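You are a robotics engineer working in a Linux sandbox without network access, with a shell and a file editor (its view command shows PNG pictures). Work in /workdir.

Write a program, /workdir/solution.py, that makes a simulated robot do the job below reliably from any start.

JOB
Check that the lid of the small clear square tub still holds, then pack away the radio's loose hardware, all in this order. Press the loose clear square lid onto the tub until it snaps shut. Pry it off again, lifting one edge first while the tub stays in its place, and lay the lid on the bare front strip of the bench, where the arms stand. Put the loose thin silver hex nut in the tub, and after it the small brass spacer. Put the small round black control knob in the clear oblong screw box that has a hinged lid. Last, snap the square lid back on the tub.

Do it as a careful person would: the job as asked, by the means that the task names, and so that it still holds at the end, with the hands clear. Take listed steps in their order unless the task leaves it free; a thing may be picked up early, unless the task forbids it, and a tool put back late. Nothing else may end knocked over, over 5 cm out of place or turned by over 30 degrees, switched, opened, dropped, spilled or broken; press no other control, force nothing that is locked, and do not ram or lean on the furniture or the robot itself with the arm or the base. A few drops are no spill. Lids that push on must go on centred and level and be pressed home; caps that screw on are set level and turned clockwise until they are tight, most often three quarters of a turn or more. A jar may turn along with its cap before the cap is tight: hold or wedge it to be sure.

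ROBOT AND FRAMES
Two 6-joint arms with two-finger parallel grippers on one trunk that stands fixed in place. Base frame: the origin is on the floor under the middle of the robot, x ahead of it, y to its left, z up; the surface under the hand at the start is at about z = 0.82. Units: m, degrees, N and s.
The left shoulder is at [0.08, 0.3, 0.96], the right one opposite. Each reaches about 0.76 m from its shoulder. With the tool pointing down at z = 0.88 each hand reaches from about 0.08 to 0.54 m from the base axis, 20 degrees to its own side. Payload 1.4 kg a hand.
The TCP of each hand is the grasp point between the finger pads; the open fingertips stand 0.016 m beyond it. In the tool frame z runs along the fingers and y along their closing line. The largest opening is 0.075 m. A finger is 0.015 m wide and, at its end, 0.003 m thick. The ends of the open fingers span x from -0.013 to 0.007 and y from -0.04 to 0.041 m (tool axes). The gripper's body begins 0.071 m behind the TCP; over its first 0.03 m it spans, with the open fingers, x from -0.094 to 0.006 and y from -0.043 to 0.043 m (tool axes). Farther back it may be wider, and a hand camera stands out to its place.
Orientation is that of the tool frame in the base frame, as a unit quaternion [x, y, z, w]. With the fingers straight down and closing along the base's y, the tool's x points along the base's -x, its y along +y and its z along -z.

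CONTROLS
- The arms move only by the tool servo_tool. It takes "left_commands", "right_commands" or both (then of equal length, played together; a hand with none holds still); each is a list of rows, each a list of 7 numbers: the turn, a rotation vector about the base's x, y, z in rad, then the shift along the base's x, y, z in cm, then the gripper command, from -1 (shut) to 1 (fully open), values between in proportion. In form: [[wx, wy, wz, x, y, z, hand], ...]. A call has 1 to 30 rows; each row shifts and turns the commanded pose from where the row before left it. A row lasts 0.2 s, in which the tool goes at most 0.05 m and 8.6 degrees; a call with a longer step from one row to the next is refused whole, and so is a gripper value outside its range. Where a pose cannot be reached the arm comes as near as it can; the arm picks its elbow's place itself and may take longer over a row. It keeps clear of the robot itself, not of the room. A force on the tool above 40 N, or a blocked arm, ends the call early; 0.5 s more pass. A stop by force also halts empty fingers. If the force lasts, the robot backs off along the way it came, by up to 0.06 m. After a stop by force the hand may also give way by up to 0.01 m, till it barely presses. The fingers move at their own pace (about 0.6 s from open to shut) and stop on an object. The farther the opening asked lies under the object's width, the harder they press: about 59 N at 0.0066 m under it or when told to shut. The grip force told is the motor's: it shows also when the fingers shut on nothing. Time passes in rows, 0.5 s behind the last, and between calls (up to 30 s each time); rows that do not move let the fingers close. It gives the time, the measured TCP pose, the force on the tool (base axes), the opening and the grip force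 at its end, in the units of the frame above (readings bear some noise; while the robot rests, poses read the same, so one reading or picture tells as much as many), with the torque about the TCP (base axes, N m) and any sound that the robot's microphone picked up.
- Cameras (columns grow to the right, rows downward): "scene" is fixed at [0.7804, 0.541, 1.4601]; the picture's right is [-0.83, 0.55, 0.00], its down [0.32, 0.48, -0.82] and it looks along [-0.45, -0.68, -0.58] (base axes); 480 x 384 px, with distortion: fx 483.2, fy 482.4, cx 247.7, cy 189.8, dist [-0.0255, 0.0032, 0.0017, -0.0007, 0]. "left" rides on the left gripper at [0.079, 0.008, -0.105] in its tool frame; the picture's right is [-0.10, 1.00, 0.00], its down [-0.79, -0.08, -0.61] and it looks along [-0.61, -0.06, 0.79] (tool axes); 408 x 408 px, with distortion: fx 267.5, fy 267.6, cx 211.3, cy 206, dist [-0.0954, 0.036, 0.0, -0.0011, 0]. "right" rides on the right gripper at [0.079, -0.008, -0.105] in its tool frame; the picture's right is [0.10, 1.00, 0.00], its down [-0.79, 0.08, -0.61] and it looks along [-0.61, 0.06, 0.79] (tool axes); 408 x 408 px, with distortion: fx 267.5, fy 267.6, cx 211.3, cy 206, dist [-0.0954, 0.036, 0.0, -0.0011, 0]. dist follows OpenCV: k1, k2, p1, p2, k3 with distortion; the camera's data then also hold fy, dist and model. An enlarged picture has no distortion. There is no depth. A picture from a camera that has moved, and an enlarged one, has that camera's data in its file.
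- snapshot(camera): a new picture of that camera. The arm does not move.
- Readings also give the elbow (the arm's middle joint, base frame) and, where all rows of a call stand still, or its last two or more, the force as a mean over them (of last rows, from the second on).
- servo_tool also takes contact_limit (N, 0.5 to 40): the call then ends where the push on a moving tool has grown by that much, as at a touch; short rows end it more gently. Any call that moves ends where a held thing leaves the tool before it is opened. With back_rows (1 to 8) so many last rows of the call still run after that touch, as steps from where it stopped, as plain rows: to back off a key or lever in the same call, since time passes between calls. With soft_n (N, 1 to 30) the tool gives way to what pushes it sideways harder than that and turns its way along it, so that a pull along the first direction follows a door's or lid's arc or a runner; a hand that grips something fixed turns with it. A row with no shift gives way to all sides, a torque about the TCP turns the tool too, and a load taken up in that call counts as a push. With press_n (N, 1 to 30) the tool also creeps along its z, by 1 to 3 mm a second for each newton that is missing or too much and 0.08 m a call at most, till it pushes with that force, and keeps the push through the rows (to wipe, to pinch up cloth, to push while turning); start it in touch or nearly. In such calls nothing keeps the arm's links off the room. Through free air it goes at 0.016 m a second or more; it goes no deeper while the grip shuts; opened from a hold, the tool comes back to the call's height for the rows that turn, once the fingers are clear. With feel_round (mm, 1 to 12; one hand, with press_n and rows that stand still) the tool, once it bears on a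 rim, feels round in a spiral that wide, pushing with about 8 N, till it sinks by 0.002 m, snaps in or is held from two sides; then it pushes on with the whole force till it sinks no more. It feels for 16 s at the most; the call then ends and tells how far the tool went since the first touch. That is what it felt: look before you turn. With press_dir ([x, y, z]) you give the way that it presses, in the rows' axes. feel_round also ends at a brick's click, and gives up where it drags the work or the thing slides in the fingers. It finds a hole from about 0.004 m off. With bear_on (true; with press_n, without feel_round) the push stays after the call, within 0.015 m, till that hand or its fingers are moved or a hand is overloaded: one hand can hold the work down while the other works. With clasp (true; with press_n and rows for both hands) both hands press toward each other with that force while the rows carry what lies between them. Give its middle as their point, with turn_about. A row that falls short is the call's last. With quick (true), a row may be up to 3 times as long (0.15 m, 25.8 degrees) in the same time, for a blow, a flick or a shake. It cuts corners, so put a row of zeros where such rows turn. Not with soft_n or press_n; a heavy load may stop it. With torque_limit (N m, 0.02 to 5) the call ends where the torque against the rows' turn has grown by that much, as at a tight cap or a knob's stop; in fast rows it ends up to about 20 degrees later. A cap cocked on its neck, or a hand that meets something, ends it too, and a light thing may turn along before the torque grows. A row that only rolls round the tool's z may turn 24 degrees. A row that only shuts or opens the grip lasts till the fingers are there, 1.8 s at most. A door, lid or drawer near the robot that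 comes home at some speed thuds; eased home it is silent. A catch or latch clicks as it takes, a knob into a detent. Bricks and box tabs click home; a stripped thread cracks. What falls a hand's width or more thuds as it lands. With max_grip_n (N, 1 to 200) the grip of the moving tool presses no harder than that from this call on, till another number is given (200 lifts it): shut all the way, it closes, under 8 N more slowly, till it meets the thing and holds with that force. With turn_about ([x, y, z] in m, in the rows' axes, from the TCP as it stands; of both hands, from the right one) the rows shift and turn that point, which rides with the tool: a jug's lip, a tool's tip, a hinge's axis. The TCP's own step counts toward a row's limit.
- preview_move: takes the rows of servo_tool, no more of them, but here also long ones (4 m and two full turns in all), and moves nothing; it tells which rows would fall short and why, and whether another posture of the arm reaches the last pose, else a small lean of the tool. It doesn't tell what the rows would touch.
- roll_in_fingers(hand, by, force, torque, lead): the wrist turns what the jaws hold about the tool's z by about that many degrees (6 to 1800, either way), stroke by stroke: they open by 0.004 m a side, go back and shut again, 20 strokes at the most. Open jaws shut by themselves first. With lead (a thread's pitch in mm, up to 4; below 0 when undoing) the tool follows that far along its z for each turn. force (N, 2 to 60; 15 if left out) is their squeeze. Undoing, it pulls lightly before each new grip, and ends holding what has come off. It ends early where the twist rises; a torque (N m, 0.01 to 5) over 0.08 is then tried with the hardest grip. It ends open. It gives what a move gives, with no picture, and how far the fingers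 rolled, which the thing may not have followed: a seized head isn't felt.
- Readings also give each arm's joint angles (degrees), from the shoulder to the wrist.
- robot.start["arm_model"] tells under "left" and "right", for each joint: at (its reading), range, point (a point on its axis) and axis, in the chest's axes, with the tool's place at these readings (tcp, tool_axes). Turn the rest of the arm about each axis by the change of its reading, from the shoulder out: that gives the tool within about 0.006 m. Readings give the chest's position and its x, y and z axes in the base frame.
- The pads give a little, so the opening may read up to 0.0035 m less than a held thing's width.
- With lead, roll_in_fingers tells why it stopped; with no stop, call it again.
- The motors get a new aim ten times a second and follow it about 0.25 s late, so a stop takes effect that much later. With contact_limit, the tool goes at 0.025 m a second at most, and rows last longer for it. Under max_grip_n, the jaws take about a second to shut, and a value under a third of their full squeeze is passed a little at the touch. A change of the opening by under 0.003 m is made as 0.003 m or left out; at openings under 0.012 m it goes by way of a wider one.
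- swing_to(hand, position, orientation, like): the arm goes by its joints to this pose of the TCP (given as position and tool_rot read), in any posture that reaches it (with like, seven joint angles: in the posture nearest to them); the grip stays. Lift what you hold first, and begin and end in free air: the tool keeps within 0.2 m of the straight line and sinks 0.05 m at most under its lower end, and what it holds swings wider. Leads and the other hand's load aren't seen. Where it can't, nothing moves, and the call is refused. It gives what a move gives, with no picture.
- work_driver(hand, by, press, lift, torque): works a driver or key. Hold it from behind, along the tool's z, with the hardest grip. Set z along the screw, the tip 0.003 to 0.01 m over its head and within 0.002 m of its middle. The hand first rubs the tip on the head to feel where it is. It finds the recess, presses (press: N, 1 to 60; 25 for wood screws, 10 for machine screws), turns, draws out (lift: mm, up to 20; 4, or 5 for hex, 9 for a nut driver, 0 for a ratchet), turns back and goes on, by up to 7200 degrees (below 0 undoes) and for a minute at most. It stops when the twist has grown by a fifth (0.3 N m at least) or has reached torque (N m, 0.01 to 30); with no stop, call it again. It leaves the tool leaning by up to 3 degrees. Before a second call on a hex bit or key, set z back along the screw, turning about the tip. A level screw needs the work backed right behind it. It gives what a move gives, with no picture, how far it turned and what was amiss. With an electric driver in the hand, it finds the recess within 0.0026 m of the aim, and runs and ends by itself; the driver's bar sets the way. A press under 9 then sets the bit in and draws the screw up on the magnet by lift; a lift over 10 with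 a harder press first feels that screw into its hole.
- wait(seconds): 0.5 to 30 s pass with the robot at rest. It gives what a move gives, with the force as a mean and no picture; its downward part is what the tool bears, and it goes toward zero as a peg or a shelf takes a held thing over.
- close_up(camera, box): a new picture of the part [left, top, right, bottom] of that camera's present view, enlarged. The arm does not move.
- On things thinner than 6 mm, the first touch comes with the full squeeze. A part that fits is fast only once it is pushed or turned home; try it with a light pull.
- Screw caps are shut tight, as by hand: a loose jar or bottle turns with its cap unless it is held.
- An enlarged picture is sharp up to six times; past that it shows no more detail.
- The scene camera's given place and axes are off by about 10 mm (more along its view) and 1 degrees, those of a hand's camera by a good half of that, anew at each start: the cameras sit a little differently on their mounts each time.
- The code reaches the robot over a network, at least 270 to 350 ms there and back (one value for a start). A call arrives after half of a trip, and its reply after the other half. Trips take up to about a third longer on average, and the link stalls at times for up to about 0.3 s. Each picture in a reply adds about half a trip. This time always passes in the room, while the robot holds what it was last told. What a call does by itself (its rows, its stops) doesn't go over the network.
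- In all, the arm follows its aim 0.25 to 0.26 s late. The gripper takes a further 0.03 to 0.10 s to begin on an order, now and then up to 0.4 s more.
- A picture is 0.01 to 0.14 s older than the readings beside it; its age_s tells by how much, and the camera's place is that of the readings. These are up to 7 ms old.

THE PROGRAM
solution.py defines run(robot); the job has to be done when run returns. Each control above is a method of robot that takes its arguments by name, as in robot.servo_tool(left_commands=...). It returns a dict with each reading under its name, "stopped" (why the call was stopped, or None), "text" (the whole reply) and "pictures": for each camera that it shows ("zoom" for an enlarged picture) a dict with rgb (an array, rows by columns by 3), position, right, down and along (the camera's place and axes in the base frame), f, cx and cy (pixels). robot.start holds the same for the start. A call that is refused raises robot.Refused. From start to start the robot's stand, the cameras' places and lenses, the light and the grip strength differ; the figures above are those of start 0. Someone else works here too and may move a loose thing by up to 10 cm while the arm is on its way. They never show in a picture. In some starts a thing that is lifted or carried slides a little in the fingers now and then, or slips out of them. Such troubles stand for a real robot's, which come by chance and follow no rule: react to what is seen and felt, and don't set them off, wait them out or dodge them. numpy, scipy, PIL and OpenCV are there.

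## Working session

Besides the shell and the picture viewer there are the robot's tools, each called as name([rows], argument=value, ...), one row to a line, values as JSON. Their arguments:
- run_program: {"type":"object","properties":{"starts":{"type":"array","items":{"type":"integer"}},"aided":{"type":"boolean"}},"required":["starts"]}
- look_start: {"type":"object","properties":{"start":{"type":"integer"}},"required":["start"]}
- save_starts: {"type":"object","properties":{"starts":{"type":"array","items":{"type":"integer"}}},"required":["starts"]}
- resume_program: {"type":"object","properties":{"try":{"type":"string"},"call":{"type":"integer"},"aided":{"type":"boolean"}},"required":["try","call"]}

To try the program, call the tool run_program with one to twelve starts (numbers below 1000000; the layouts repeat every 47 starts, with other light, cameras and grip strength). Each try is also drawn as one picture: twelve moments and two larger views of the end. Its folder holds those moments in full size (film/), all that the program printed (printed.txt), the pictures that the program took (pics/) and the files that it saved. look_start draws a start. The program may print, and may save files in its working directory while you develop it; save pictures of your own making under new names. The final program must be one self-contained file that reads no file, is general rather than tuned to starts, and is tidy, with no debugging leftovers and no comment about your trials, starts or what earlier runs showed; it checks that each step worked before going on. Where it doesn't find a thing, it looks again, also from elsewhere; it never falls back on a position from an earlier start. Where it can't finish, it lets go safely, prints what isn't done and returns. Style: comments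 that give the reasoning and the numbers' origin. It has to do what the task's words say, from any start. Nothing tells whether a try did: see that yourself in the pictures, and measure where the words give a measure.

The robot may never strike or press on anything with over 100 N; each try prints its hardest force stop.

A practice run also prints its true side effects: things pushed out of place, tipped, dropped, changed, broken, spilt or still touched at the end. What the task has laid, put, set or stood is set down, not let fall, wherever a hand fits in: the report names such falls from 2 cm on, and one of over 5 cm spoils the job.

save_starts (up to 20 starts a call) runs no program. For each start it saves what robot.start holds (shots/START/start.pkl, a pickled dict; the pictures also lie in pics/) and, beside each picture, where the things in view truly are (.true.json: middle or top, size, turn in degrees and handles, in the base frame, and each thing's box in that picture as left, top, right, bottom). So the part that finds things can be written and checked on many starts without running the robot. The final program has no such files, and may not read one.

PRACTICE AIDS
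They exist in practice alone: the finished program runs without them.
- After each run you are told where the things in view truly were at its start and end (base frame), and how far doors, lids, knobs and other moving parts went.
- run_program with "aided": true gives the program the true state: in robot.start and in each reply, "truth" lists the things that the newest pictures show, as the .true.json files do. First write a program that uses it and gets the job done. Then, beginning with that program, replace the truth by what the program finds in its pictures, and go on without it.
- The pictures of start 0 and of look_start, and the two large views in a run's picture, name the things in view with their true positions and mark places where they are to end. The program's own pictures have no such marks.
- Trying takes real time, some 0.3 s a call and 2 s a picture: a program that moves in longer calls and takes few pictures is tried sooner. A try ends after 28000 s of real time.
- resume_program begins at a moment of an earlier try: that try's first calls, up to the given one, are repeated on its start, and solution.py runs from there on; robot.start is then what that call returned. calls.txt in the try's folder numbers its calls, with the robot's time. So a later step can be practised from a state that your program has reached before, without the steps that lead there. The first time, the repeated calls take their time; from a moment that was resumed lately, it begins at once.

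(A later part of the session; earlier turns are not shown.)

```bash
cd /workdir && cat src/30_things.py src/31_parts.py src/35_room.py
```

```text
# ------------------------------------------------------------------ things in pictures

class Seen:
    """Where a thing was seen: its middle, its heading in degrees, and how clear the sight was."""

    def __init__(self, centre, yaw=0.0, score=0.0):
        self.centre, self.yaw, self.score = np.array(centre, float), yaw, score
        self.rise = np.zeros(3)

    def axes(self):
        return about("z", self.yaw)


def top_down(view, centre, half, step):
    """The view laid onto a level patch, as log brightness (so contrasts are ratios), and its grid."""
    grid = level_grid(np.asarray(centre, float), half, step)
    return np.log(view.sample(view.gray, grid) + 5), grid


class Outline:
    """A rounded rectangle that shows as a bright line (a clear rim) or as a bright face (the lid)."""

    def __init__(self, size, line):
        self.size, self.line = np.array(size), line
        self.straight = self.size - 0.014            # the corners are rounded by 5 to 7 mm

    def answer(self, profile, step):
        """How much each place along axis 0, which runs outwards, looks like this outline."""
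        reach = round((0.0015 if self.line else 0.001) / step)
        inner, outer = np.roll(profile, reach, 0), np.roll(profile, -reach, 0)
        return profile - np.maximum(inner, outer) if self.line else inner - outer

    def search(self, view, centre, half):
        """The best place in a level patch. The score, up to 1, is that of its two weakest sides."""
        step = 0.0005
        top, grid = top_down(view, centre, half + self.size.max() / 2, step)
        top, middle, best = blur(top, 0.8), (len(top) - 1) / 2, Seen(centre, 0, -1)
        for yaw in range(0, 90 if self.size[0] == self.size[1] else 180, 2):
            warp = cv2.getRotationMatrix2D((middle, middle), yaw, 1)
            turned, sides = cv2.warpAffine(top, warp, top.shape), []
            for axis, image in enumerate([turned.T, turned]):
                for sign in (1, -1):
                    # Clipped at its usual contrast, so that a glint counts for no more than an edge.
                    edge = np.clip(self.answer(cv2.blur(image[::sign], (7, 1)), step) / (0.1 if self.line else 0.16), -1, 1)
                    edge = cv2.blur(edge, (round(self.straight[1 - axis] / step), 1))
                    edge = np.roll(cv2.dilate(edge, np.ones((3, 1))), -round(self.size[axis] / 2 / step), 0)[::sign]
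                    sides.append(edge if axis else edge.T)
            pairs = [sides[i] + sides[j] for i in range(4) for j in range(i)]
            score = np.min(pairs, axis=0) / 2
            _, peak, _, place = cv2.minMaxLoc(score)
            if peak > best.score:
                pixel = cv2.invertAffineTransform(warp) @ [*place, 1]
                best = Seen(grid[0, 0] + np.r_[pixel * step, 0], yaw, peak)
        return best

    def measure(self, view, centre, axes, window):
        """Points on the outline, near where it is expected, for five pieces of each side.
        Each is (place along the side, side's normal, distance out, contrast) in the thing's plane."""
        step, found = 0.00005, []
        across = np.arange(-window - 0.0015, window + 0.0015, step)
        for normal in np.array([[1, 0], [0, 1], [-1, 0], [0, -1]]):
            along = np.array([-normal[1], normal[0]])
            out, length = abs(normal) @ self.size / 2, abs(along) @ self.straight
            run = np.linspace(-length / 2, length / 2, 200)
            flat = (out + across)[:, None, None] * normal + run[None, :, None] * along
            strip = np.log(view.sample(view.gray, centre + flat @ axes[:, :2].T) + 5)
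            profiles = cv2.GaussianBlur(strip.reshape(len(across), 5, -1).mean(axis=2), (1, 0), 0, sigmaY=5)
            if self.line:
                answers = self.answer(profiles, step)
            else:
                answers = np.roll(profiles, 10, 0) - np.roll(profiles, -10, 0)
            answers = answers[30:-30]
            for place, peak, contrast in zip(run.reshape(5, -1).mean(axis=1), answers.argmax(axis=0), answers.max(axis=0)):
                if contrast > 0.04 and 0 < peak < len(answers) - 1:
                    found.append([place, *normal, across[30 + peak], contrast])
        return np.array(found).reshape(-1, 5)

    def fit(self, view, centre, axes, level=True):
        """Fit the outline in space; its known size gives its distance. Returns its middle, its axes
        and the contrasts of those of the 20 pieces that bear the fit out."""
        for window in (0.003, 0.002, 0.0012):
            found = self.measure(view, centre, axes, window)
            if len(found) < 8:
                return centre, axes, np.zeros(0)
            place, normal, out = found[:, 0], found[:, 1:3], found[:, 3]
            points = normal * self.size / 2 + place[:, None] * normal[:, ::-1] * [-1, 1]
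            # A point that stands above the plane shows farther from the camera's foot.
            eye = (view.t - centre) @ axes
            lift = np.sum((points - eye[:2]) * normal, axis=1) / eye[2]
            A = np.c_[normal, lift, lift * points[:, 1], -lift * points[:, 0], -place]
            stay = np.r_[0.01, 0.01, 0.03, np.full(2, 1.0 if level else 0.001), 0.001]
            x = least_squares(lambda x: np.r_[A @ x - out, x * stay], np.zeros(6),
                              x_scale="jac", loss="cauchy", f_scale=0.0003).x
            centre, axes = centre + axes @ x[:3], axes @ turn(x[3:] * [not level, not level, 1])
        return centre, axes, found[np.abs(A @ x - out) < 0.0004, 4]

    def find(self, view, centre, half):
        """Search and fit. The place is put on the searched plane; `rise` tells how far above that
        plane the outline lies by its size."""
        rough = self.search(view, centre, half)
        middle, axes, pieces = self.fit(view, rough.centre, rough.axes())
        ray = middle - view.t
        seen = Seen(view.t + ray * (centre[2] - view.t[2]) / ray[2], heading(axes[:, 0]),
                    np.sqrt(max(rough.score, 0) * len(pieces) / 20))
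        seen.rise = middle - seen.centre
        return seen


TUB_HEIGHT, LID_HEIGHT, BOX_HEIGHT = 0.024, 0.0045, 0.026
TUB_RIM = Outline((0.0589, 0.0589), line=True)       # the middle of the 1 mm wall
LID_FACE = Outline((0.0618, 0.0618), line=False)     # the milky top; the skirt is 63 mm wide
BOX_RIM = Outline((0.080, 0.056), line=True)
LID_SKIRT = Outline((0.0618, 0.0618), line=True)     # the skirt's lower edge, 4 mm under the face


def find_lid(view, centre, half):
    """The lid is milky: its face is over 0.24 brighter than the bench, the tub's floor under 0.17."""
    seen = LID_FACE.find(view, centre, half)
    top, grid = top_down(view, seen.centre, 0.05, 0.0005)
    out = np.abs((grid - seen.centre) @ seen.axes()).max(axis=2)
    contrast = np.percentile(blur(top, 2)[out < 0.025], 35) - np.percentile(top[abs(out - 0.039) < 0.003], 60)
    seen.score *= np.interp(contrast, (0.1, 0.21), (0, 1))
    return seen


def fit_tilted_lid(view, centre, axes, pivot):
    """The middle and axes of the lid's face, if it is near this pose but may have slid, and tilted
    about the axis `pivot`; else None.

    Seen aslant, the lid has several parallel edges, and a fit may catch the wrong one. The right
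    fit also has the skirt's line where that belongs."""
    best, most = None, 23                            # of 40 pieces; the fingers hide some
    for slide, tilt in sorted(product(range(-6, 7, 2), range(-15, 16, 3)), key=np.linalg.norm):
        middle, face, pieces = LID_FACE.fit(view, centre + UP * slide / 1e3, turn(pivot * np.radians(tilt)) @ axes,
                                            level=False)
        support = len(pieces) + len(LID_SKIRT.measure(view, middle - face[:, 2] * 0.004, face, 0.0008))
        if support > most + 1:
            best, most = (middle, face), support
        if most >= 33:
            break
    return best


def find_nut(view, centre, half):
    """The nut shows as a bright ring, 13.4 mm across. Inside and outside of it, either the bench
    is darker or, on the tub's pale floor, the nut's own edge."""
    step = 0.0003
    top, grid = top_down(view, centre, half + 0.01, step)
    top, sectors = blur(top, 0.8), []
    for angle in np.radians(np.arange(0, 360, 15)):
        hole, bore, ring, edge, around = (
            np.roll(top, np.round(-radius / step * np.array([np.sin(angle), np.cos(angle)])).astype(int), (0, 1))
            for radius in (0.005, 0.0057, 0.0067, 0.0078, 0.009))
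        beside = np.maximum(np.minimum(hole, bore), np.minimum(edge, around))
        sectors.append(np.clip((ring - beside - 0.02) / 0.06, -1, 1))
    _, score, _, place = cv2.minMaxLoc(blur(np.mean(sectors, axis=0), 1))
    centre = grid[place[1], place[0]]
    # Along a circle through its six corners, the brightness rises and falls six times.
    angles = np.radians(np.arange(360))
    circles = np.array([0.0072, 0.0075, 0.0078])[:, None, None] * np.c_[np.cos(angles), np.sin(angles), 0 * angles]
    corner = np.angle(view.sample(view.gray, centre + circles).mean(axis=0) @ np.exp(6j * angles)) / 6
    return Seen(centre, np.degrees(corner), score)


def blobs(mask, grid, areas):
    """The convex outlines (x, y in m) of a mask's patches that have an area in the given range."""
    step = grid[0, 1, 0] - grid[0, 0, 0]
    contours, _ = cv2.findContours(mask.astype(np.uint8), cv2.RETR_EXTERNAL, cv2.CHAIN_APPROX_SIMPLE)
    return [(grid[0, 0, :2] + cv2.convexHull(contour)[:, 0] * step).astype(np.float32)
            for contour in contours if areas[0] < cv2.contourArea(contour) * step ** 2 < areas[1]]


def overlap(a, b):
    """The share of two convex outlines' joint area that both cover."""
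    both = cv2.intersectConvexConvex(np.float32(a * 1e3), np.float32(b * 1e3))[0] * 1e-6
    return both / (cv2.contourArea(a) + cv2.contourArea(b) - both)


def cylinder_outline(view, centre, axis, length, radius):
    """The outline that a cylinder has in a view, laid onto the level plane through its middle."""
    across = np.linalg.svd(np.array([axis]))[2][1:]
    angles = np.radians(np.arange(0, 360, 20))
    ring = radius * np.c_[np.cos(angles), np.sin(angles)] @ across
    rays = centre - view.t + np.r_[ring + axis * length / 2, ring - axis * length / 2]
    return cv2.convexHull(np.float32((view.t + rays * (centre[2] - view.t[2]) / rays[:, 2:])[:, :2]))[:, 0]


def best_cylinder(view, outlines, height, length, radius, upright):
    """The outline that is most like a cylinder's; its score is the overlap."""
    best = Seen(np.zeros(3))
    for outline in outlines:
        middle, sides, yaw = cv2.minAreaRect(outline * 1e3)
        centre = np.array([middle[0] / 1e3, middle[1] / 1e3, height])
        for yaw in [0] if upright else (yaw + 90 * (sides[1] > sides[0]) + np.arange(-12, 13, 3)):
            axis = UP if upright else about("z", yaw)[:, 0]
            score = overlap(outline, cylinder_outline(view, centre, axis, length, radius))
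            if score > best.score:
                best = Seen(centre, yaw, score)
    return best


def find_spacer(view, centre, half):
    """The spacer is a rod, 20 by 6 mm, far yellower than the bench in any light."""
    grid = level_grid(centre, half + 0.012, 0.0003)
    red, green, blue = np.log(blur(view.sample(view.rgb, grid), 1) + 5).transpose(2, 0, 1)
    yellow = (red + green) / 2 - blue
    yellow -= np.median(yellow[blue > np.log(6)]) if blue.max() > np.log(6) else 0
    return best_cylinder(view, blobs(yellow > 0.3, grid, (6e-5, 4e-4)), centre[2], 0.02, 0.003, upright=False)


def find_knob(view, centre, half):
    """The knob is a drum, 17 mm wide and 14 mm high, under half as bright as the bench about it."""
    top, grid = top_down(view, centre, half + 0.03, 0.0005)
    around = cv2.medianBlur(np.uint8(top * 40), 121) / 40
    return best_cylinder(view, blobs(blur(top, 1) < around - 0.55, grid, (1.8e-4, 1.2e-3)),
                         centre[2], 0.014, 0.0085, upright=True)


def find_newcomer(before, after, centre, half):
    """Where a dark thing, over 6 mm thick, has turned up between two pictures of a fixed camera."""
    (old, grid), (new, _) = (top_down(view, centre, half, 0.0005) for view in (before, after))
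    darker = (blur(old - new, 2) > 0.2) & (cv2.erode(new, np.ones((9, 9))) > np.log(6))
    darker = cv2.morphologyEx(np.uint8(darker), cv2.MORPH_OPEN, np.ones((13, 13))) > 0
    # The knob covers 300 square mm; a third of it may be all that shows past the box's open lid.
    return Seen(np.median(grid[darker], axis=0), score=1) if darker.sum() > 400 else Seen(centre)


def box_distance(points, centre, half, axes):
    """How far points lie outside a box; below 0 inside."""
    out = np.abs((points - centre) @ axes) - half
    return np.linalg.norm(np.maximum(out, 0), axis=-1) + np.minimum(out.max(axis=-1), 0)


class Thing:
    """A thing of the job: its size, how it is found and gripped, and where it was last seen."""

    def __init__(self, name, size, level, finder, sure, grips=()):
        self.name, self.size = name, np.array(size)
        self.base, self.sight = BENCH, level         # what it stands on, and how far over that the finder sees it
        self.finder, self.sure = finder, sure        # `sure` is a score that clutter does not reach
        self.grips = grips                           # (heading of the hand against its own, width)
        self.seen = None

    @property
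    def level(self):
        return self.base + self.sight

    @property
    def foot(self):
        return np.r_[self.seen.centre[:2], self.base]

    def spot(self, view, centre=None, half=0.13):
        """What looks most like it in a view, about `centre` or in all of it."""
        centre = view.ground(self.level) if centre is None else centre
        return self.finder(view, np.r_[centre[:2], self.level], half)

    def accept(self, seen):
        if seen.score >= self.sure:
            self.seen = seen
        return seen.score >= self.sure

    def distance(self, points):
        return box_distance(points, self.foot + UP * self.size[2] / 2, self.size / 2, self.seen.axes())

    def holds(self, point):
        """Whether a point lies within its walls, seen from above."""
        return self.distance(np.r_[point[:2], self.base + self.size[2] / 2]) < -0.002


# ------------------------------------------------------------------ room to move

def hand_points(gap):
    """Points on the gripper's surface, in tool axes, as measured in pictures of it."""
    points = []
    # A finger is a wedge that widens by 43 degrees towards -x and thickens by 18 degrees.
    for back in np.arange(0, 0.081, 0.004):
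        points += product(np.linspace(-min(TIP_HALF + 0.93 * back, 0.08), TIP_HALF, 3),
                          np.outer([-1, 1], gap / 2 + np.array([0, 0.002 + 0.3 * back])).ravel(), [TIP - back])
    wide = max(0.045, gap / 2 + 0.033)               # the open fingers' carriages stand out of the body
    points += product(np.linspace(-0.094, 0.006, 6), np.linspace(-wide, wide, 7), (-0.064, -0.087))
    points += product((0.072, 0.1), (-0.022, 0, 0.022), (-0.101, -0.129))                   # the camera
    points += [(-0.044 + 0.03 * np.cos(a), 0.03 * np.sin(a), z)                             # the wrist
               for a, z in product(np.arange(0, 6, 0.5), (-0.11, -0.15, -0.19))]
    return np.array(points)


def pinch(point, R):
    """The TCP at which the fingertips reach down to `point` and take what lies there between them.
    A leaning hand has one corner of its tips lowest, and grips near that corner."""
    lowest = min((R @ [side * TIP_HALF, 0, TIP])[2] for side in (-1, 1))
    middle = R @ [np.clip(-R[2, 0] * 0.008, -0.004, 0.004), 0, TIP]
    return point - [middle[0], middle[1], lowest]


def open_ground(view):
    """1 where a view shows bench or mat: the largest patch that is not dark, green or glaring."""
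    red, green, blue = np.log(blur(view.rgb, 1) + 5).transpose(2, 0, 1)
    light, green = (red + green + blue) / 3, green - (red + blue) / 2
    light -= np.percentile(light, 70)
    ground = (light > -0.65) & (blur(light, 2) < 0.3) & (green < np.median(green) + 0.08)
    ground = cv2.morphologyEx(ground.astype(np.uint8), cv2.MORPH_OPEN, np.ones((5, 5)))
    _, labels, stats, _ = cv2.connectedComponentsWithStats(ground, connectivity=4)
    return np.float32(labels == 1 + np.argmax(stats[1:, cv2.CC_STAT_AREA]))


class Clutter:
    """The radio and the other dark things on the bench. Space is free where any view sees through
    it to open ground; the rest counts as filled, up to the radio's height."""
    CELL, HEIGHT = 0.003, 0.048
    CORNER = np.array([0.3, -0.45, BENCH])           # the arms' own plinth lies nearer than this

    def __init__(self, views, loose):
        cells = np.stack(np.meshgrid(np.arange(200), np.arange(300), np.arange(32), indexing="ij"), -1)
        points = self.CORNER + cells * self.CELL
        filled = points[..., 2] < BENCH + self.HEIGHT + 1e-6
        for view in views:
            filled &= view.sample(open_ground(view), points.reshape(200, -1, 3)).reshape(filled.shape) < 0.5
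        for thing in loose:                          # these may move, so they are kept track of apart
            filled &= thing.distance(points) > 0.012
        filled = np.logical_or.accumulate(filled[..., ::-1], axis=2)[..., ::-1]
        self.field = (ndimage.distance_transform_edt(~filled) - ndimage.distance_transform_edt(filled)) * self.CELL

    def distance(self, points):
        cells = np.moveaxis((points - self.CORNER) / self.CELL, -1, 0)
        return ndimage.map_coordinates(self.field, cells, order=1, mode="nearest")


def plan_drop(arm, knob, box, clutter):
    """The joint angles that hold the knob (a point in tool axes) lowest over the box's floor, with
    the hand clear of all else, and the fall that is left then; None and no end if there are none.

    The box stands at the very end of the arm's reach, behind the radio, so this is searched for
    among all postures."""
    hand, axes = hand_points(0.027), box.seen.axes()
    far = np.sign(axes[0, 1])                        # its lid stands open along the far side
    (long, wide, high), thin = box.size / 2, 0.001
    walls = [([side * long, 0, high], [thin, wide, high]) for side in (-1, 1)]
    walls += [([0, side * wide, high], [long, thin, high]) for side in (-1, 1)]
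    # The shoulder lowers the hand on an arc, which passes 4 mm nearer to that lid than it ends.
    walls += [([0, far * (wide + 0.01), 0.056], [long, 0.01, 0.03])]
    pan = np.radians(heading(box.foot - arm.chain.points[0])) * np.sign(arm.chain.axes[0, 2])
    error = arm.error(np.r_[pan, np.radians([80, 30, 15, 90, 0])])

    def judge(postures):
        p, R = arm.chain.many(postures.T)
        p, R = p + error[:3], turn(error[3:]) @ R
        points, middle = hand @ R.transpose(0, 2, 1) + p[:, None], p + R @ knob
        inside = box.size[:2] / 2 - 0.0105 - np.abs((middle - box.foot) @ axes)[:, :2]    # wall and knob
        local = (points - box.foot) @ axes
        gaps = [box_distance(local, *wall, np.eye(3)).min(axis=1) for wall in walls]
        gaps += [clutter.distance(points).min(axis=1), points[..., 2].min(axis=1) - BENCH - 0.002]
        # With the closing line steeper than 35 degrees, the knob could stay on the lower finger.
        short = np.c_[0.004 - np.transpose(gaps), 0.006 - inside, (np.abs(R[:, 2, 1]) - 0.57) * 0.1]
        fall = middle[:, 2] - BENCH - 0.011
        # Out here the hand may be 5 mm from where it is reckoned, so more room is worth some fall.
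        spare = np.minimum(inside.min(axis=1), 0.015) / 3 + np.minimum(np.min(gaps, axis=0), 0.008)
        return np.maximum(fall, 0.015) + 2 * np.maximum(fall - 0.04, 0) - spare, np.maximum(short, 0).sum(axis=1), fall

    # Nearer to straight than 26 degrees, the elbow no longer changes the reach.
    bounds = np.c_[np.r_[pan - 0.3, np.radians([45, 26, -40, 40])], np.r_[pan + 0.3, np.radians([105, 90, 70, 140])]]
    rolls = np.linspace(arm.chain.low[5] + 0.1, arm.chain.high[5] - 0.1, 4)
    found = [differential_evolution(lambda q: np.dot([1, 8, 0], judge(q)), [*bounds, roll], vectorized=True,
                                    updating="deferred", popsize=10, maxiter=150, polish=False, seed=0, tol=0.002)
             for roll in zip(rolls, rolls[1:])]
    q = min(found, key=lambda result: result.fun).x
    _, short, fall = judge(q[:, None])
    return (q, fall[0]) if short[0] < 0.002 else (None, np.inf)
```

```bash
cd /workdir && sed -n 1,330p src/40_job.py
```

```text
# ------------------------------------------------------------------ the job

# Where the left hand looks from (x, y, lean), 0.13 m over the bench; the right hand mirrors them.
# Together they see all that the hands can reach, and each shares speckle with its neighbours.
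LOOKOUTS = [(0.36, 0.28, 0), (0.29, 0.27, 0), (0.29, 0.10, 0), (0.40, 0.10, 10), (0.48, 0.11, 22), (0.47, 0.27, 15)]
HOVER = 0.045                # of the fingertips over the bench: above the tub, with the bench in clear view
SHUT_HEIGHT = 0.0252         # of the tub with its lid snapped on; a loose lid lies 3 mm higher
TRIES = 4                    # of each step


def lookouts(arm):
    return [(np.array([x, y * arm.side, 0.95]), tool_axes(0, lean)) for x, y, lean in LOOKOUTS]


def hover(point, R, height=HOVER):
    """A TCP over a point, and a little past it so that the fingers do not hide what lies there."""
    return pinch(point + UP * height + np.cross(R[:, 1], UP) * 0.015, R)


def pry_grips(shut, along, edge):
    """The poses of the hand that lifts the lid's edge towards `edge`, and of the one that holds the tub.

    They come from the two ends of `along`, leaning 45 degrees, which leaves 9 mm between their
    bodies. The lifter's tips end 2 mm under the lid's skirt. The lid overhangs the tub, so the holder
    is rolled by 14 degrees: one pad takes the wall low down under the edge that is to rise, the
    other the opposite side at the lid's height, 8 mm from its tip."""
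    corner = np.array([TIP_HALF, 0, TIP])
    lifter = tool_axes(heading(-along), 45)
    holder = turn(np.cross(UP, edge) * np.radians(14)) @ tool_axes(heading(along), 45)
    low, high = edge * 0.03 + UP * 0.0025, -edge * 0.0315 + UP * 0.0245
    middle = low - holder[:, 1] * ((low - high) @ holder[:, 1]) / 2
    return ((shut.foot + along * 0.021 + UP * 0.0185 - lifter @ corner, lifter),
            (shut.foot - along * 0.016 + middle - holder @ corner, holder))


class Load:
    """A thing in a hand: where its foot is and how it is turned, in tool axes."""

    def __init__(self, thing, arm, foot, axes):
        p, R = arm.pose()
        self.thing, self.foot, self.axes = thing, R.T @ (foot - p), R.T @ axes

    def pose_for(self, foot, yaw):
        """The tool's pose that has the thing level at this place."""
        R = about("z", yaw) @ self.axes.T
        return foot - R @ self.foot, R

    def points(self):
        return self.foot + np.array(list(product((-0.5, 0, 0.5), (-0.5, 0, 0.5), [0]))) * self.thing.size @ self.axes.T


class Job:
    def __init__(self, link):
        self.link, self.bench = link, BenchMap()
        self.arms = [Arm(name, link, self.bench) for name in ("left", "right")]
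        self.parked = {arm: False for arm in self.arms}
        square = range(0, 360, 90)
        self.tub = Thing("tub", (0.06, 0.06, TUB_HEIGHT), TUB_HEIGHT, TUB_RIM.find, 0.55)
        self.shut = Thing("shut tub", (0.063, 0.063, SHUT_HEIGHT), SHUT_HEIGHT, find_lid, 0.65)
        self.lid = Thing("lid", (0.063, 0.063, LID_HEIGHT), LID_HEIGHT, find_lid, 0.8, [(a, 0.063) for a in square])
        self.nut = Thing("nut", (0.016, 0.016, 0.002), 0.002, find_nut, 0.55, [(a, 0.014) for a in range(0, 360, 60)])
        self.spacer = Thing("spacer", (0.02, 0.006, 0.006), 0.003, find_spacer, 0.76,
                            [(a, 0.02 if a % 180 else 0.006) for a in square])
        self.knob = Thing("knob", (0.017, 0.017, 0.014), 0.007, find_knob, 0.78, [(a, 0.017) for a in range(0, 360, 20)])
        self.box = Thing("screw box", (0.081, 0.057, BOX_HEIGHT), BOX_HEIGHT, BOX_RIM.find, 0.5)
        self.loose = [self.tub, self.lid, self.nut, self.spacer, self.knob]
        self.clutter = self.scene = self.behind = self.front = None
        self.taken = []                              # places on the tub's floor, in its own axes

    @property
    def snapped(self):
        """The lid is heard to snap as it goes home, and to pop as it comes off."""
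        return self.link.heard.rfind("snap") > self.link.heard.rfind("pop")

    # ---- looking

    def survey(self):
        """Map the bench, learn how the arms' readings err, and find everything."""
        shots = []
        for arm in self.arms:
            arm.grip(OPEN)
            for number, pose in enumerate(lookouts(arm)):
                self.go(arm, arm.reach(*pose))
                if number == 0:
                    arm.calibrate_camera()
                shots.append((arm, pose, arm.snapshot(), arm.joints(), *arm.read()))
            self.park(arm)
        views = [shot[2] for shot in shots]
        self.bench.build(views)
        shots = [shot for shot in shots if any(frame.view is shot[2] for frame in self.bench.frames)]
        views = [shot[2] for shot in shots]
        self.learn_from(shots)
        self.mend_scale(shots)
        self.learn_from(shots)
        self.park(*self.arms)
        self.locate_scene_camera()
        for thing in self.loose:
            if not thing.accept(max((thing.spot(view) for view in views), key=lambda seen: seen.score)):
                self.find(thing)
        self.behind = [self.scene_view([0.7, y, BENCH]) for y in (0, -0.18, 0.18)]
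        if not self.box.accept(max((self.box.spot(view) for view in self.behind), key=lambda seen: seen.score)):
            self.find(self.box)
        self.clutter = Clutter(views + self.behind + [self.scene], self.loose)
        self.front = np.percentile(self.bench.shared[:, 0], 0.5)

    def mend_scale(self, shots):
        """The map's scale comes from the readings, to 2 %, and that would put the lid 4 mm off the tub.
        The size of the tub in a sharp picture mends it, or else that of the lid."""
        for thing in (self.tub, self.lid):
            sights = sorted(((thing.spot(view), arm, pose) for arm, pose, view, *_ in shots), key=lambda sight: -sight[0].score)
            for seen, arm, pose in sights[:2]:
                self.travel(arm, arm.reach(*pose))
                view = arm.look()
                seen = thing.spot(arm.zoom(view, seen.centre, 0.05), seen.centre, 0.01)
                if view.located and seen.score > thing.sure + 0.1:
                    return self.bench.rescale(1 - seen.rise[2] / (view.t[2] - thing.level), np.r_[seen.centre[:2], BENCH])

    def learn_from(self, shots):
        for arm in self.arms:
            arm.errors = []
        for arm, _, *sight in shots:
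            arm.learn(*sight)

    def locate_scene_camera(self):
        self.scene = View(self.link.call("snapshot", camera="scene")["pictures"]["scene"])
        for y in (0, -0.12, 0.12):
            view = zoom(self.link, "scene", self.scene, np.array([0.45, y, BENCH]), 0.1)
            if self.bench.locate(view):
                self.scene.R, self.scene.t = view.R, view.t
                return

    def scene_view(self, centre, radius=0.13):
        return zoom(self.link, "scene", self.scene, np.array(centre), radius)

    def watch(self, arm, thing):
        """Look for a thing with a hand's camera: closely where it was, else all over the picture."""
        view = arm.look()
        if thing.seen:
            close = arm.zoom(view, thing.seen.centre, thing.size[0] * 0.65 + 0.015)
            if thing.accept(thing.spot(close, thing.seen.centre, 0.015)):
                if not view.located:                 # then its size tells the camera's height
                    arm.rest[:3] -= thing.seen.rise
                return True
        return thing.accept(thing.spot(view))

    def find(self, thing):
        """Look for a thing with the scene camera: where it was, then all over the bench with the arms
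        out of the way. Then from the lookouts, and from beside them, since the fingers hide much."""
        if thing is self.lid and self.tub.seen:      # it may have been left lying loose on the tub
            self.park(*self.arms)
            on_tub = self.shut.spot(self.scene_view(self.tub.foot), self.tub.foot, 0.02).score > self.shut.sure
            thing.base = BENCH + on_tub * (TUB_HEIGHT - 0.002)
        last = thing.foot if thing.seen else np.array([0.42, 0, BENCH])
        for centre in [last, last, *np.array(list(product((0.36, 0.56), (0, -0.2, 0.2), [BENCH])))]:
            if thing.accept(thing.spot(self.scene_view(centre), centre)):
                return
            self.park(*self.arms)
        places = [(arm, p, R) for arm in self.arms for p, R in lookouts(arm)]
        places.sort(key=lambda place: np.linalg.norm(place[1] - last))
        for shift, (arm, p, R) in product((0, 0.04), places):
            self.travel(arm, arm.reach_towards(p + [shift, -shift * arm.side, 0], R))
            if self.watch(arm, thing):
                return
        raise Failed(f"the {thing.name} is nowhere to be seen")

    def still_there(self, arm, thing):
        """Look at a thing from above it; if it has gone elsewhere, find it, and say no."""
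        before = thing.seen
        if not self.watch(arm, thing):
            self.find(thing)
            return False
        return np.linalg.norm(thing.seen.centre - before.centre) < 0.012

    # ---- moving

    def clearance(self, points, skip=()):
        held = [arm.load.thing for arm in self.arms if arm.load]
        distances = [thing.distance(points) for thing in self.loose if thing.seen and thing not in [*skip, *held]]
        return np.min(distances + [self.clutter.distance(points) if self.clutter else points[:, 2] - BENCH - 0.05])

    def rate(self, arm, p, R, gap, skip=()):
        """How good a pose is for work: up to 1 each for room in the joints and about the hand."""
        room = arm.room(p, R)
        if room > 2:
            room = min(room, arm.room(hover(p, R), R))
        if room <= 2:
            return -np.inf
        return min(room / 20, 1) + min(self.clearance(hand_points(gap) @ R.T + p, skip) / 0.012, 1)

    def go(self, arm, goal):
        self.parked[arm] = False
        arm.drive(goal, pace=0.03)

    def travel(self, arm, goal, alone=True):
        """Go up, across at the lowest height that clears everything, and down to a posture."""
        if alone:
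            self.park(*(other for other in self.arms if other is not arm))
        body = np.r_[hand_points(arm.gap()), arm.load.points() if arm.load else np.zeros((0, 3))]

        def body_at(q):
            p, R = arm.pose_at(q)
            return p + body @ R.T

        ends = arm.joints(), goal
        for height in (0.035, 0.05, 0.07, 0.1):
            rises = [max(0, BENCH + height - body_at(q)[:, 2].min()) for q in ends]
            over = [arm.raised(q, rise) for q, rise in zip(ends, rises)]
            swept = np.concatenate([body_at(q) for q in np.linspace(*over, 15)])
            if min(self.clearance(swept), swept[:, 2].min() - BENCH - 0.01) > 0.01:
                break
        if rises[0] > 0.001:
            arm.drive(over[0], pace=0.015)
        self.go(arm, over[1])
        if rises[1] > 0.001:
            arm.drive(goal, pace=0.015)
        self.check_load(arm)

    def park(self, *arms):
        """Out of the other arm's way and out of the scene camera's sight of the work."""
        for arm in arms:
            if not self.parked[arm]:
                self.travel(arm, arm.reach(np.array([0.3, 0.36 * arm.side, 0.95]), tool_axes()), alone=False)
                self.parked[arm] = True

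    # ---- holding

    def check_load(self, arm):
        if arm.load and arm.gap() < arm.load.thing.size[1] * 0.9 - 0.003:
            raise Failed(f"the {arm.load.thing.name} has slipped out of the fingers")

    def release(self, arm, opening):
        """Open the fingers; the thing is then taken to lie under them."""
        if arm.load:
            p, R = arm.pose()
            thing, place = arm.load.thing, p + R @ arm.load.foot
            thing.base = BENCH
            thing.seen = Seen([*place[:2], thing.level], heading(R @ arm.load.axes[:, 0]))
        arm.load = None
        arm.grip(min(opening, OPEN))

    def choose_grip(self, thing, leans, goals):
        """The arm, the hand's axes and the width that serve best both here and at one of the goals."""
        options = []
        for arm, lean in product(self.arms, leans):
            there = goals(arm, lean)
            for angle, width in thing.grips if there > -np.inf else ():
                R = tool_axes(thing.seen.yaw + angle, lean)
                here = self.rate(arm, pinch(thing.foot, R), R, min(width + 0.014, OPEN), [thing])
                # Among equals: the lean named first, the narrower grip, the nearer arm.
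                liking = -0.012 * abs(lean - leans[0]) - 5 * width + 0.3 * arm.side * thing.foot[1]
                options.append((here + there + liking, arm, angle, lean, width))
        if not options or max(option[0] for option in options) == -np.inf:
            raise Failed(f"no hand can take the {thing.name} and bring it to its place")
        return max(options, key=lambda option: option[0])[1:]

    def pick(self, thing, leans, goals, above=-0.005, force=20):
        """Take a thing from the bench with the fingertips this far above it. A command below the bench
        presses them on it with 2 N or so, which a flat thing needs. Returns the arm."""
        for _ in range(TRIES):
            arm, angle, lean, width = self.choose_grip(thing, leans, goals)
            yaw = thing.seen.yaw + angle
            arm.grip(OPEN)
            R = tool_axes(yaw, lean)
            self.travel(arm, arm.reach(hover(thing.foot, R), R))
            if self.still_there(arm, thing):
                break
        else:
            raise Failed(f"the {thing.name} cannot be made out from close by")
        if thing is not self.lid and self.tub.holds(thing.foot):
            raise Failed(f"the {thing.name} lies in the tub")
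        R = tool_axes(nearest_angle(thing.seen.yaw, yaw, 360 / len(thing.grips)), lean)
        arm.grip(min(width + 0.014, OPEN))
        near = pinch(thing.foot + UP * max(above, 0.004), R)
        arm.move(near + UP * 0.015, R)
        arm.move(near, R, pace=0.006)
        arm.settle(near, R, flat=0.001, degrees=0.7)
        if np.linalg.norm(arm.miss(near, R)[:3]) > 0.004:
            raise Failed(f"something keeps the fingers from the {thing.name}")
        if above < 0:
            arm.move(pinch(thing.foot + UP * above, R), R, pace=0.003, once=True)
        arm.grip(0.0, max_grip_n=force)
        if not width - 0.0035 < arm.gap() < width + 0.004:
            raise Failed(f"the fingers have not caught the {thing.name}")
        arm.load = Load(thing, arm, thing.foot, thing.seen.axes())
        arm.load.foot[1] = 0                         # the closing fingers centre it
        return arm

    def lay_down(self, arm):
        """Lay what a hand holds on a free place of the bench's bare front strip."""
        load, (here, axes) = arm.load, arm.pose()
        yaw, options = heading(axes @ load.axes[:, 0]), []
        for back, y, swing in product((0.085, 0.11), np.arange(-0.24, 0.25, 0.04), (0, -20, 20)):
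            foot = np.array([self.front + back, y, BENCH])
            p, R = load.pose_for(foot + UP * 0.001, yaw + swing)
            p = p + UP * max(0, pinch(foot + UP * 0.001, R)[2] - p[2])       # the tips may stand out below it
            # 0.08 m from all else leaves room for the open fingers, and for two hands at the tub.
            free = min(self.clearance(np.array([foot + UP * 0.002])) / 0.08, 1)
            score = self.rate(arm, p, R, OPEN) + 2 * free - np.linalg.norm(p - here) - 8 * back - 0.003 * abs(swing)
            options.append((score, p, R))
        _, p, R = max(options, key=lambda option: option[0])
        self.travel(arm, arm.reach(p + UP * 0.015, R))
        arm.look()
        arm.move(p, R, pace=0.005, once=True)
        self.release(arm, arm.gap() + 0.012)
        arm.move(p + UP * HOVER, R)

    def let_go(self):
        """Bring both hands to rest, empty and clear of everything, from whatever they were doing."""
        for arm in self.arms:
            if arm.wound.any():
                play({arm: arm.unwinding()})
            if arm.load and arm.load.thing is self.lid and self.snapped:
                self.release(arm, OPEN)
            elif arm.load and arm.gap() < arm.load.thing.size[1] * 0.9 - 0.003:
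                self.release(arm, 0.012)
            elif not arm.load and arm.opening == 0:
                arm.grip(min(arm.gap() + 0.012, OPEN))
        for arm in sorted(self.arms, key=lambda arm: bool(arm.load)):
            if arm.load:
                self.lay_down(arm)
            self.park(arm)
            arm.grip(OPEN)

    # ---- the steps

    def lid_rating(self, arm, lean):
        """How well a hand at this lean could bring the lid to the tub."""
        point = self.tub.foot + UP * TUB_HEIGHT
```

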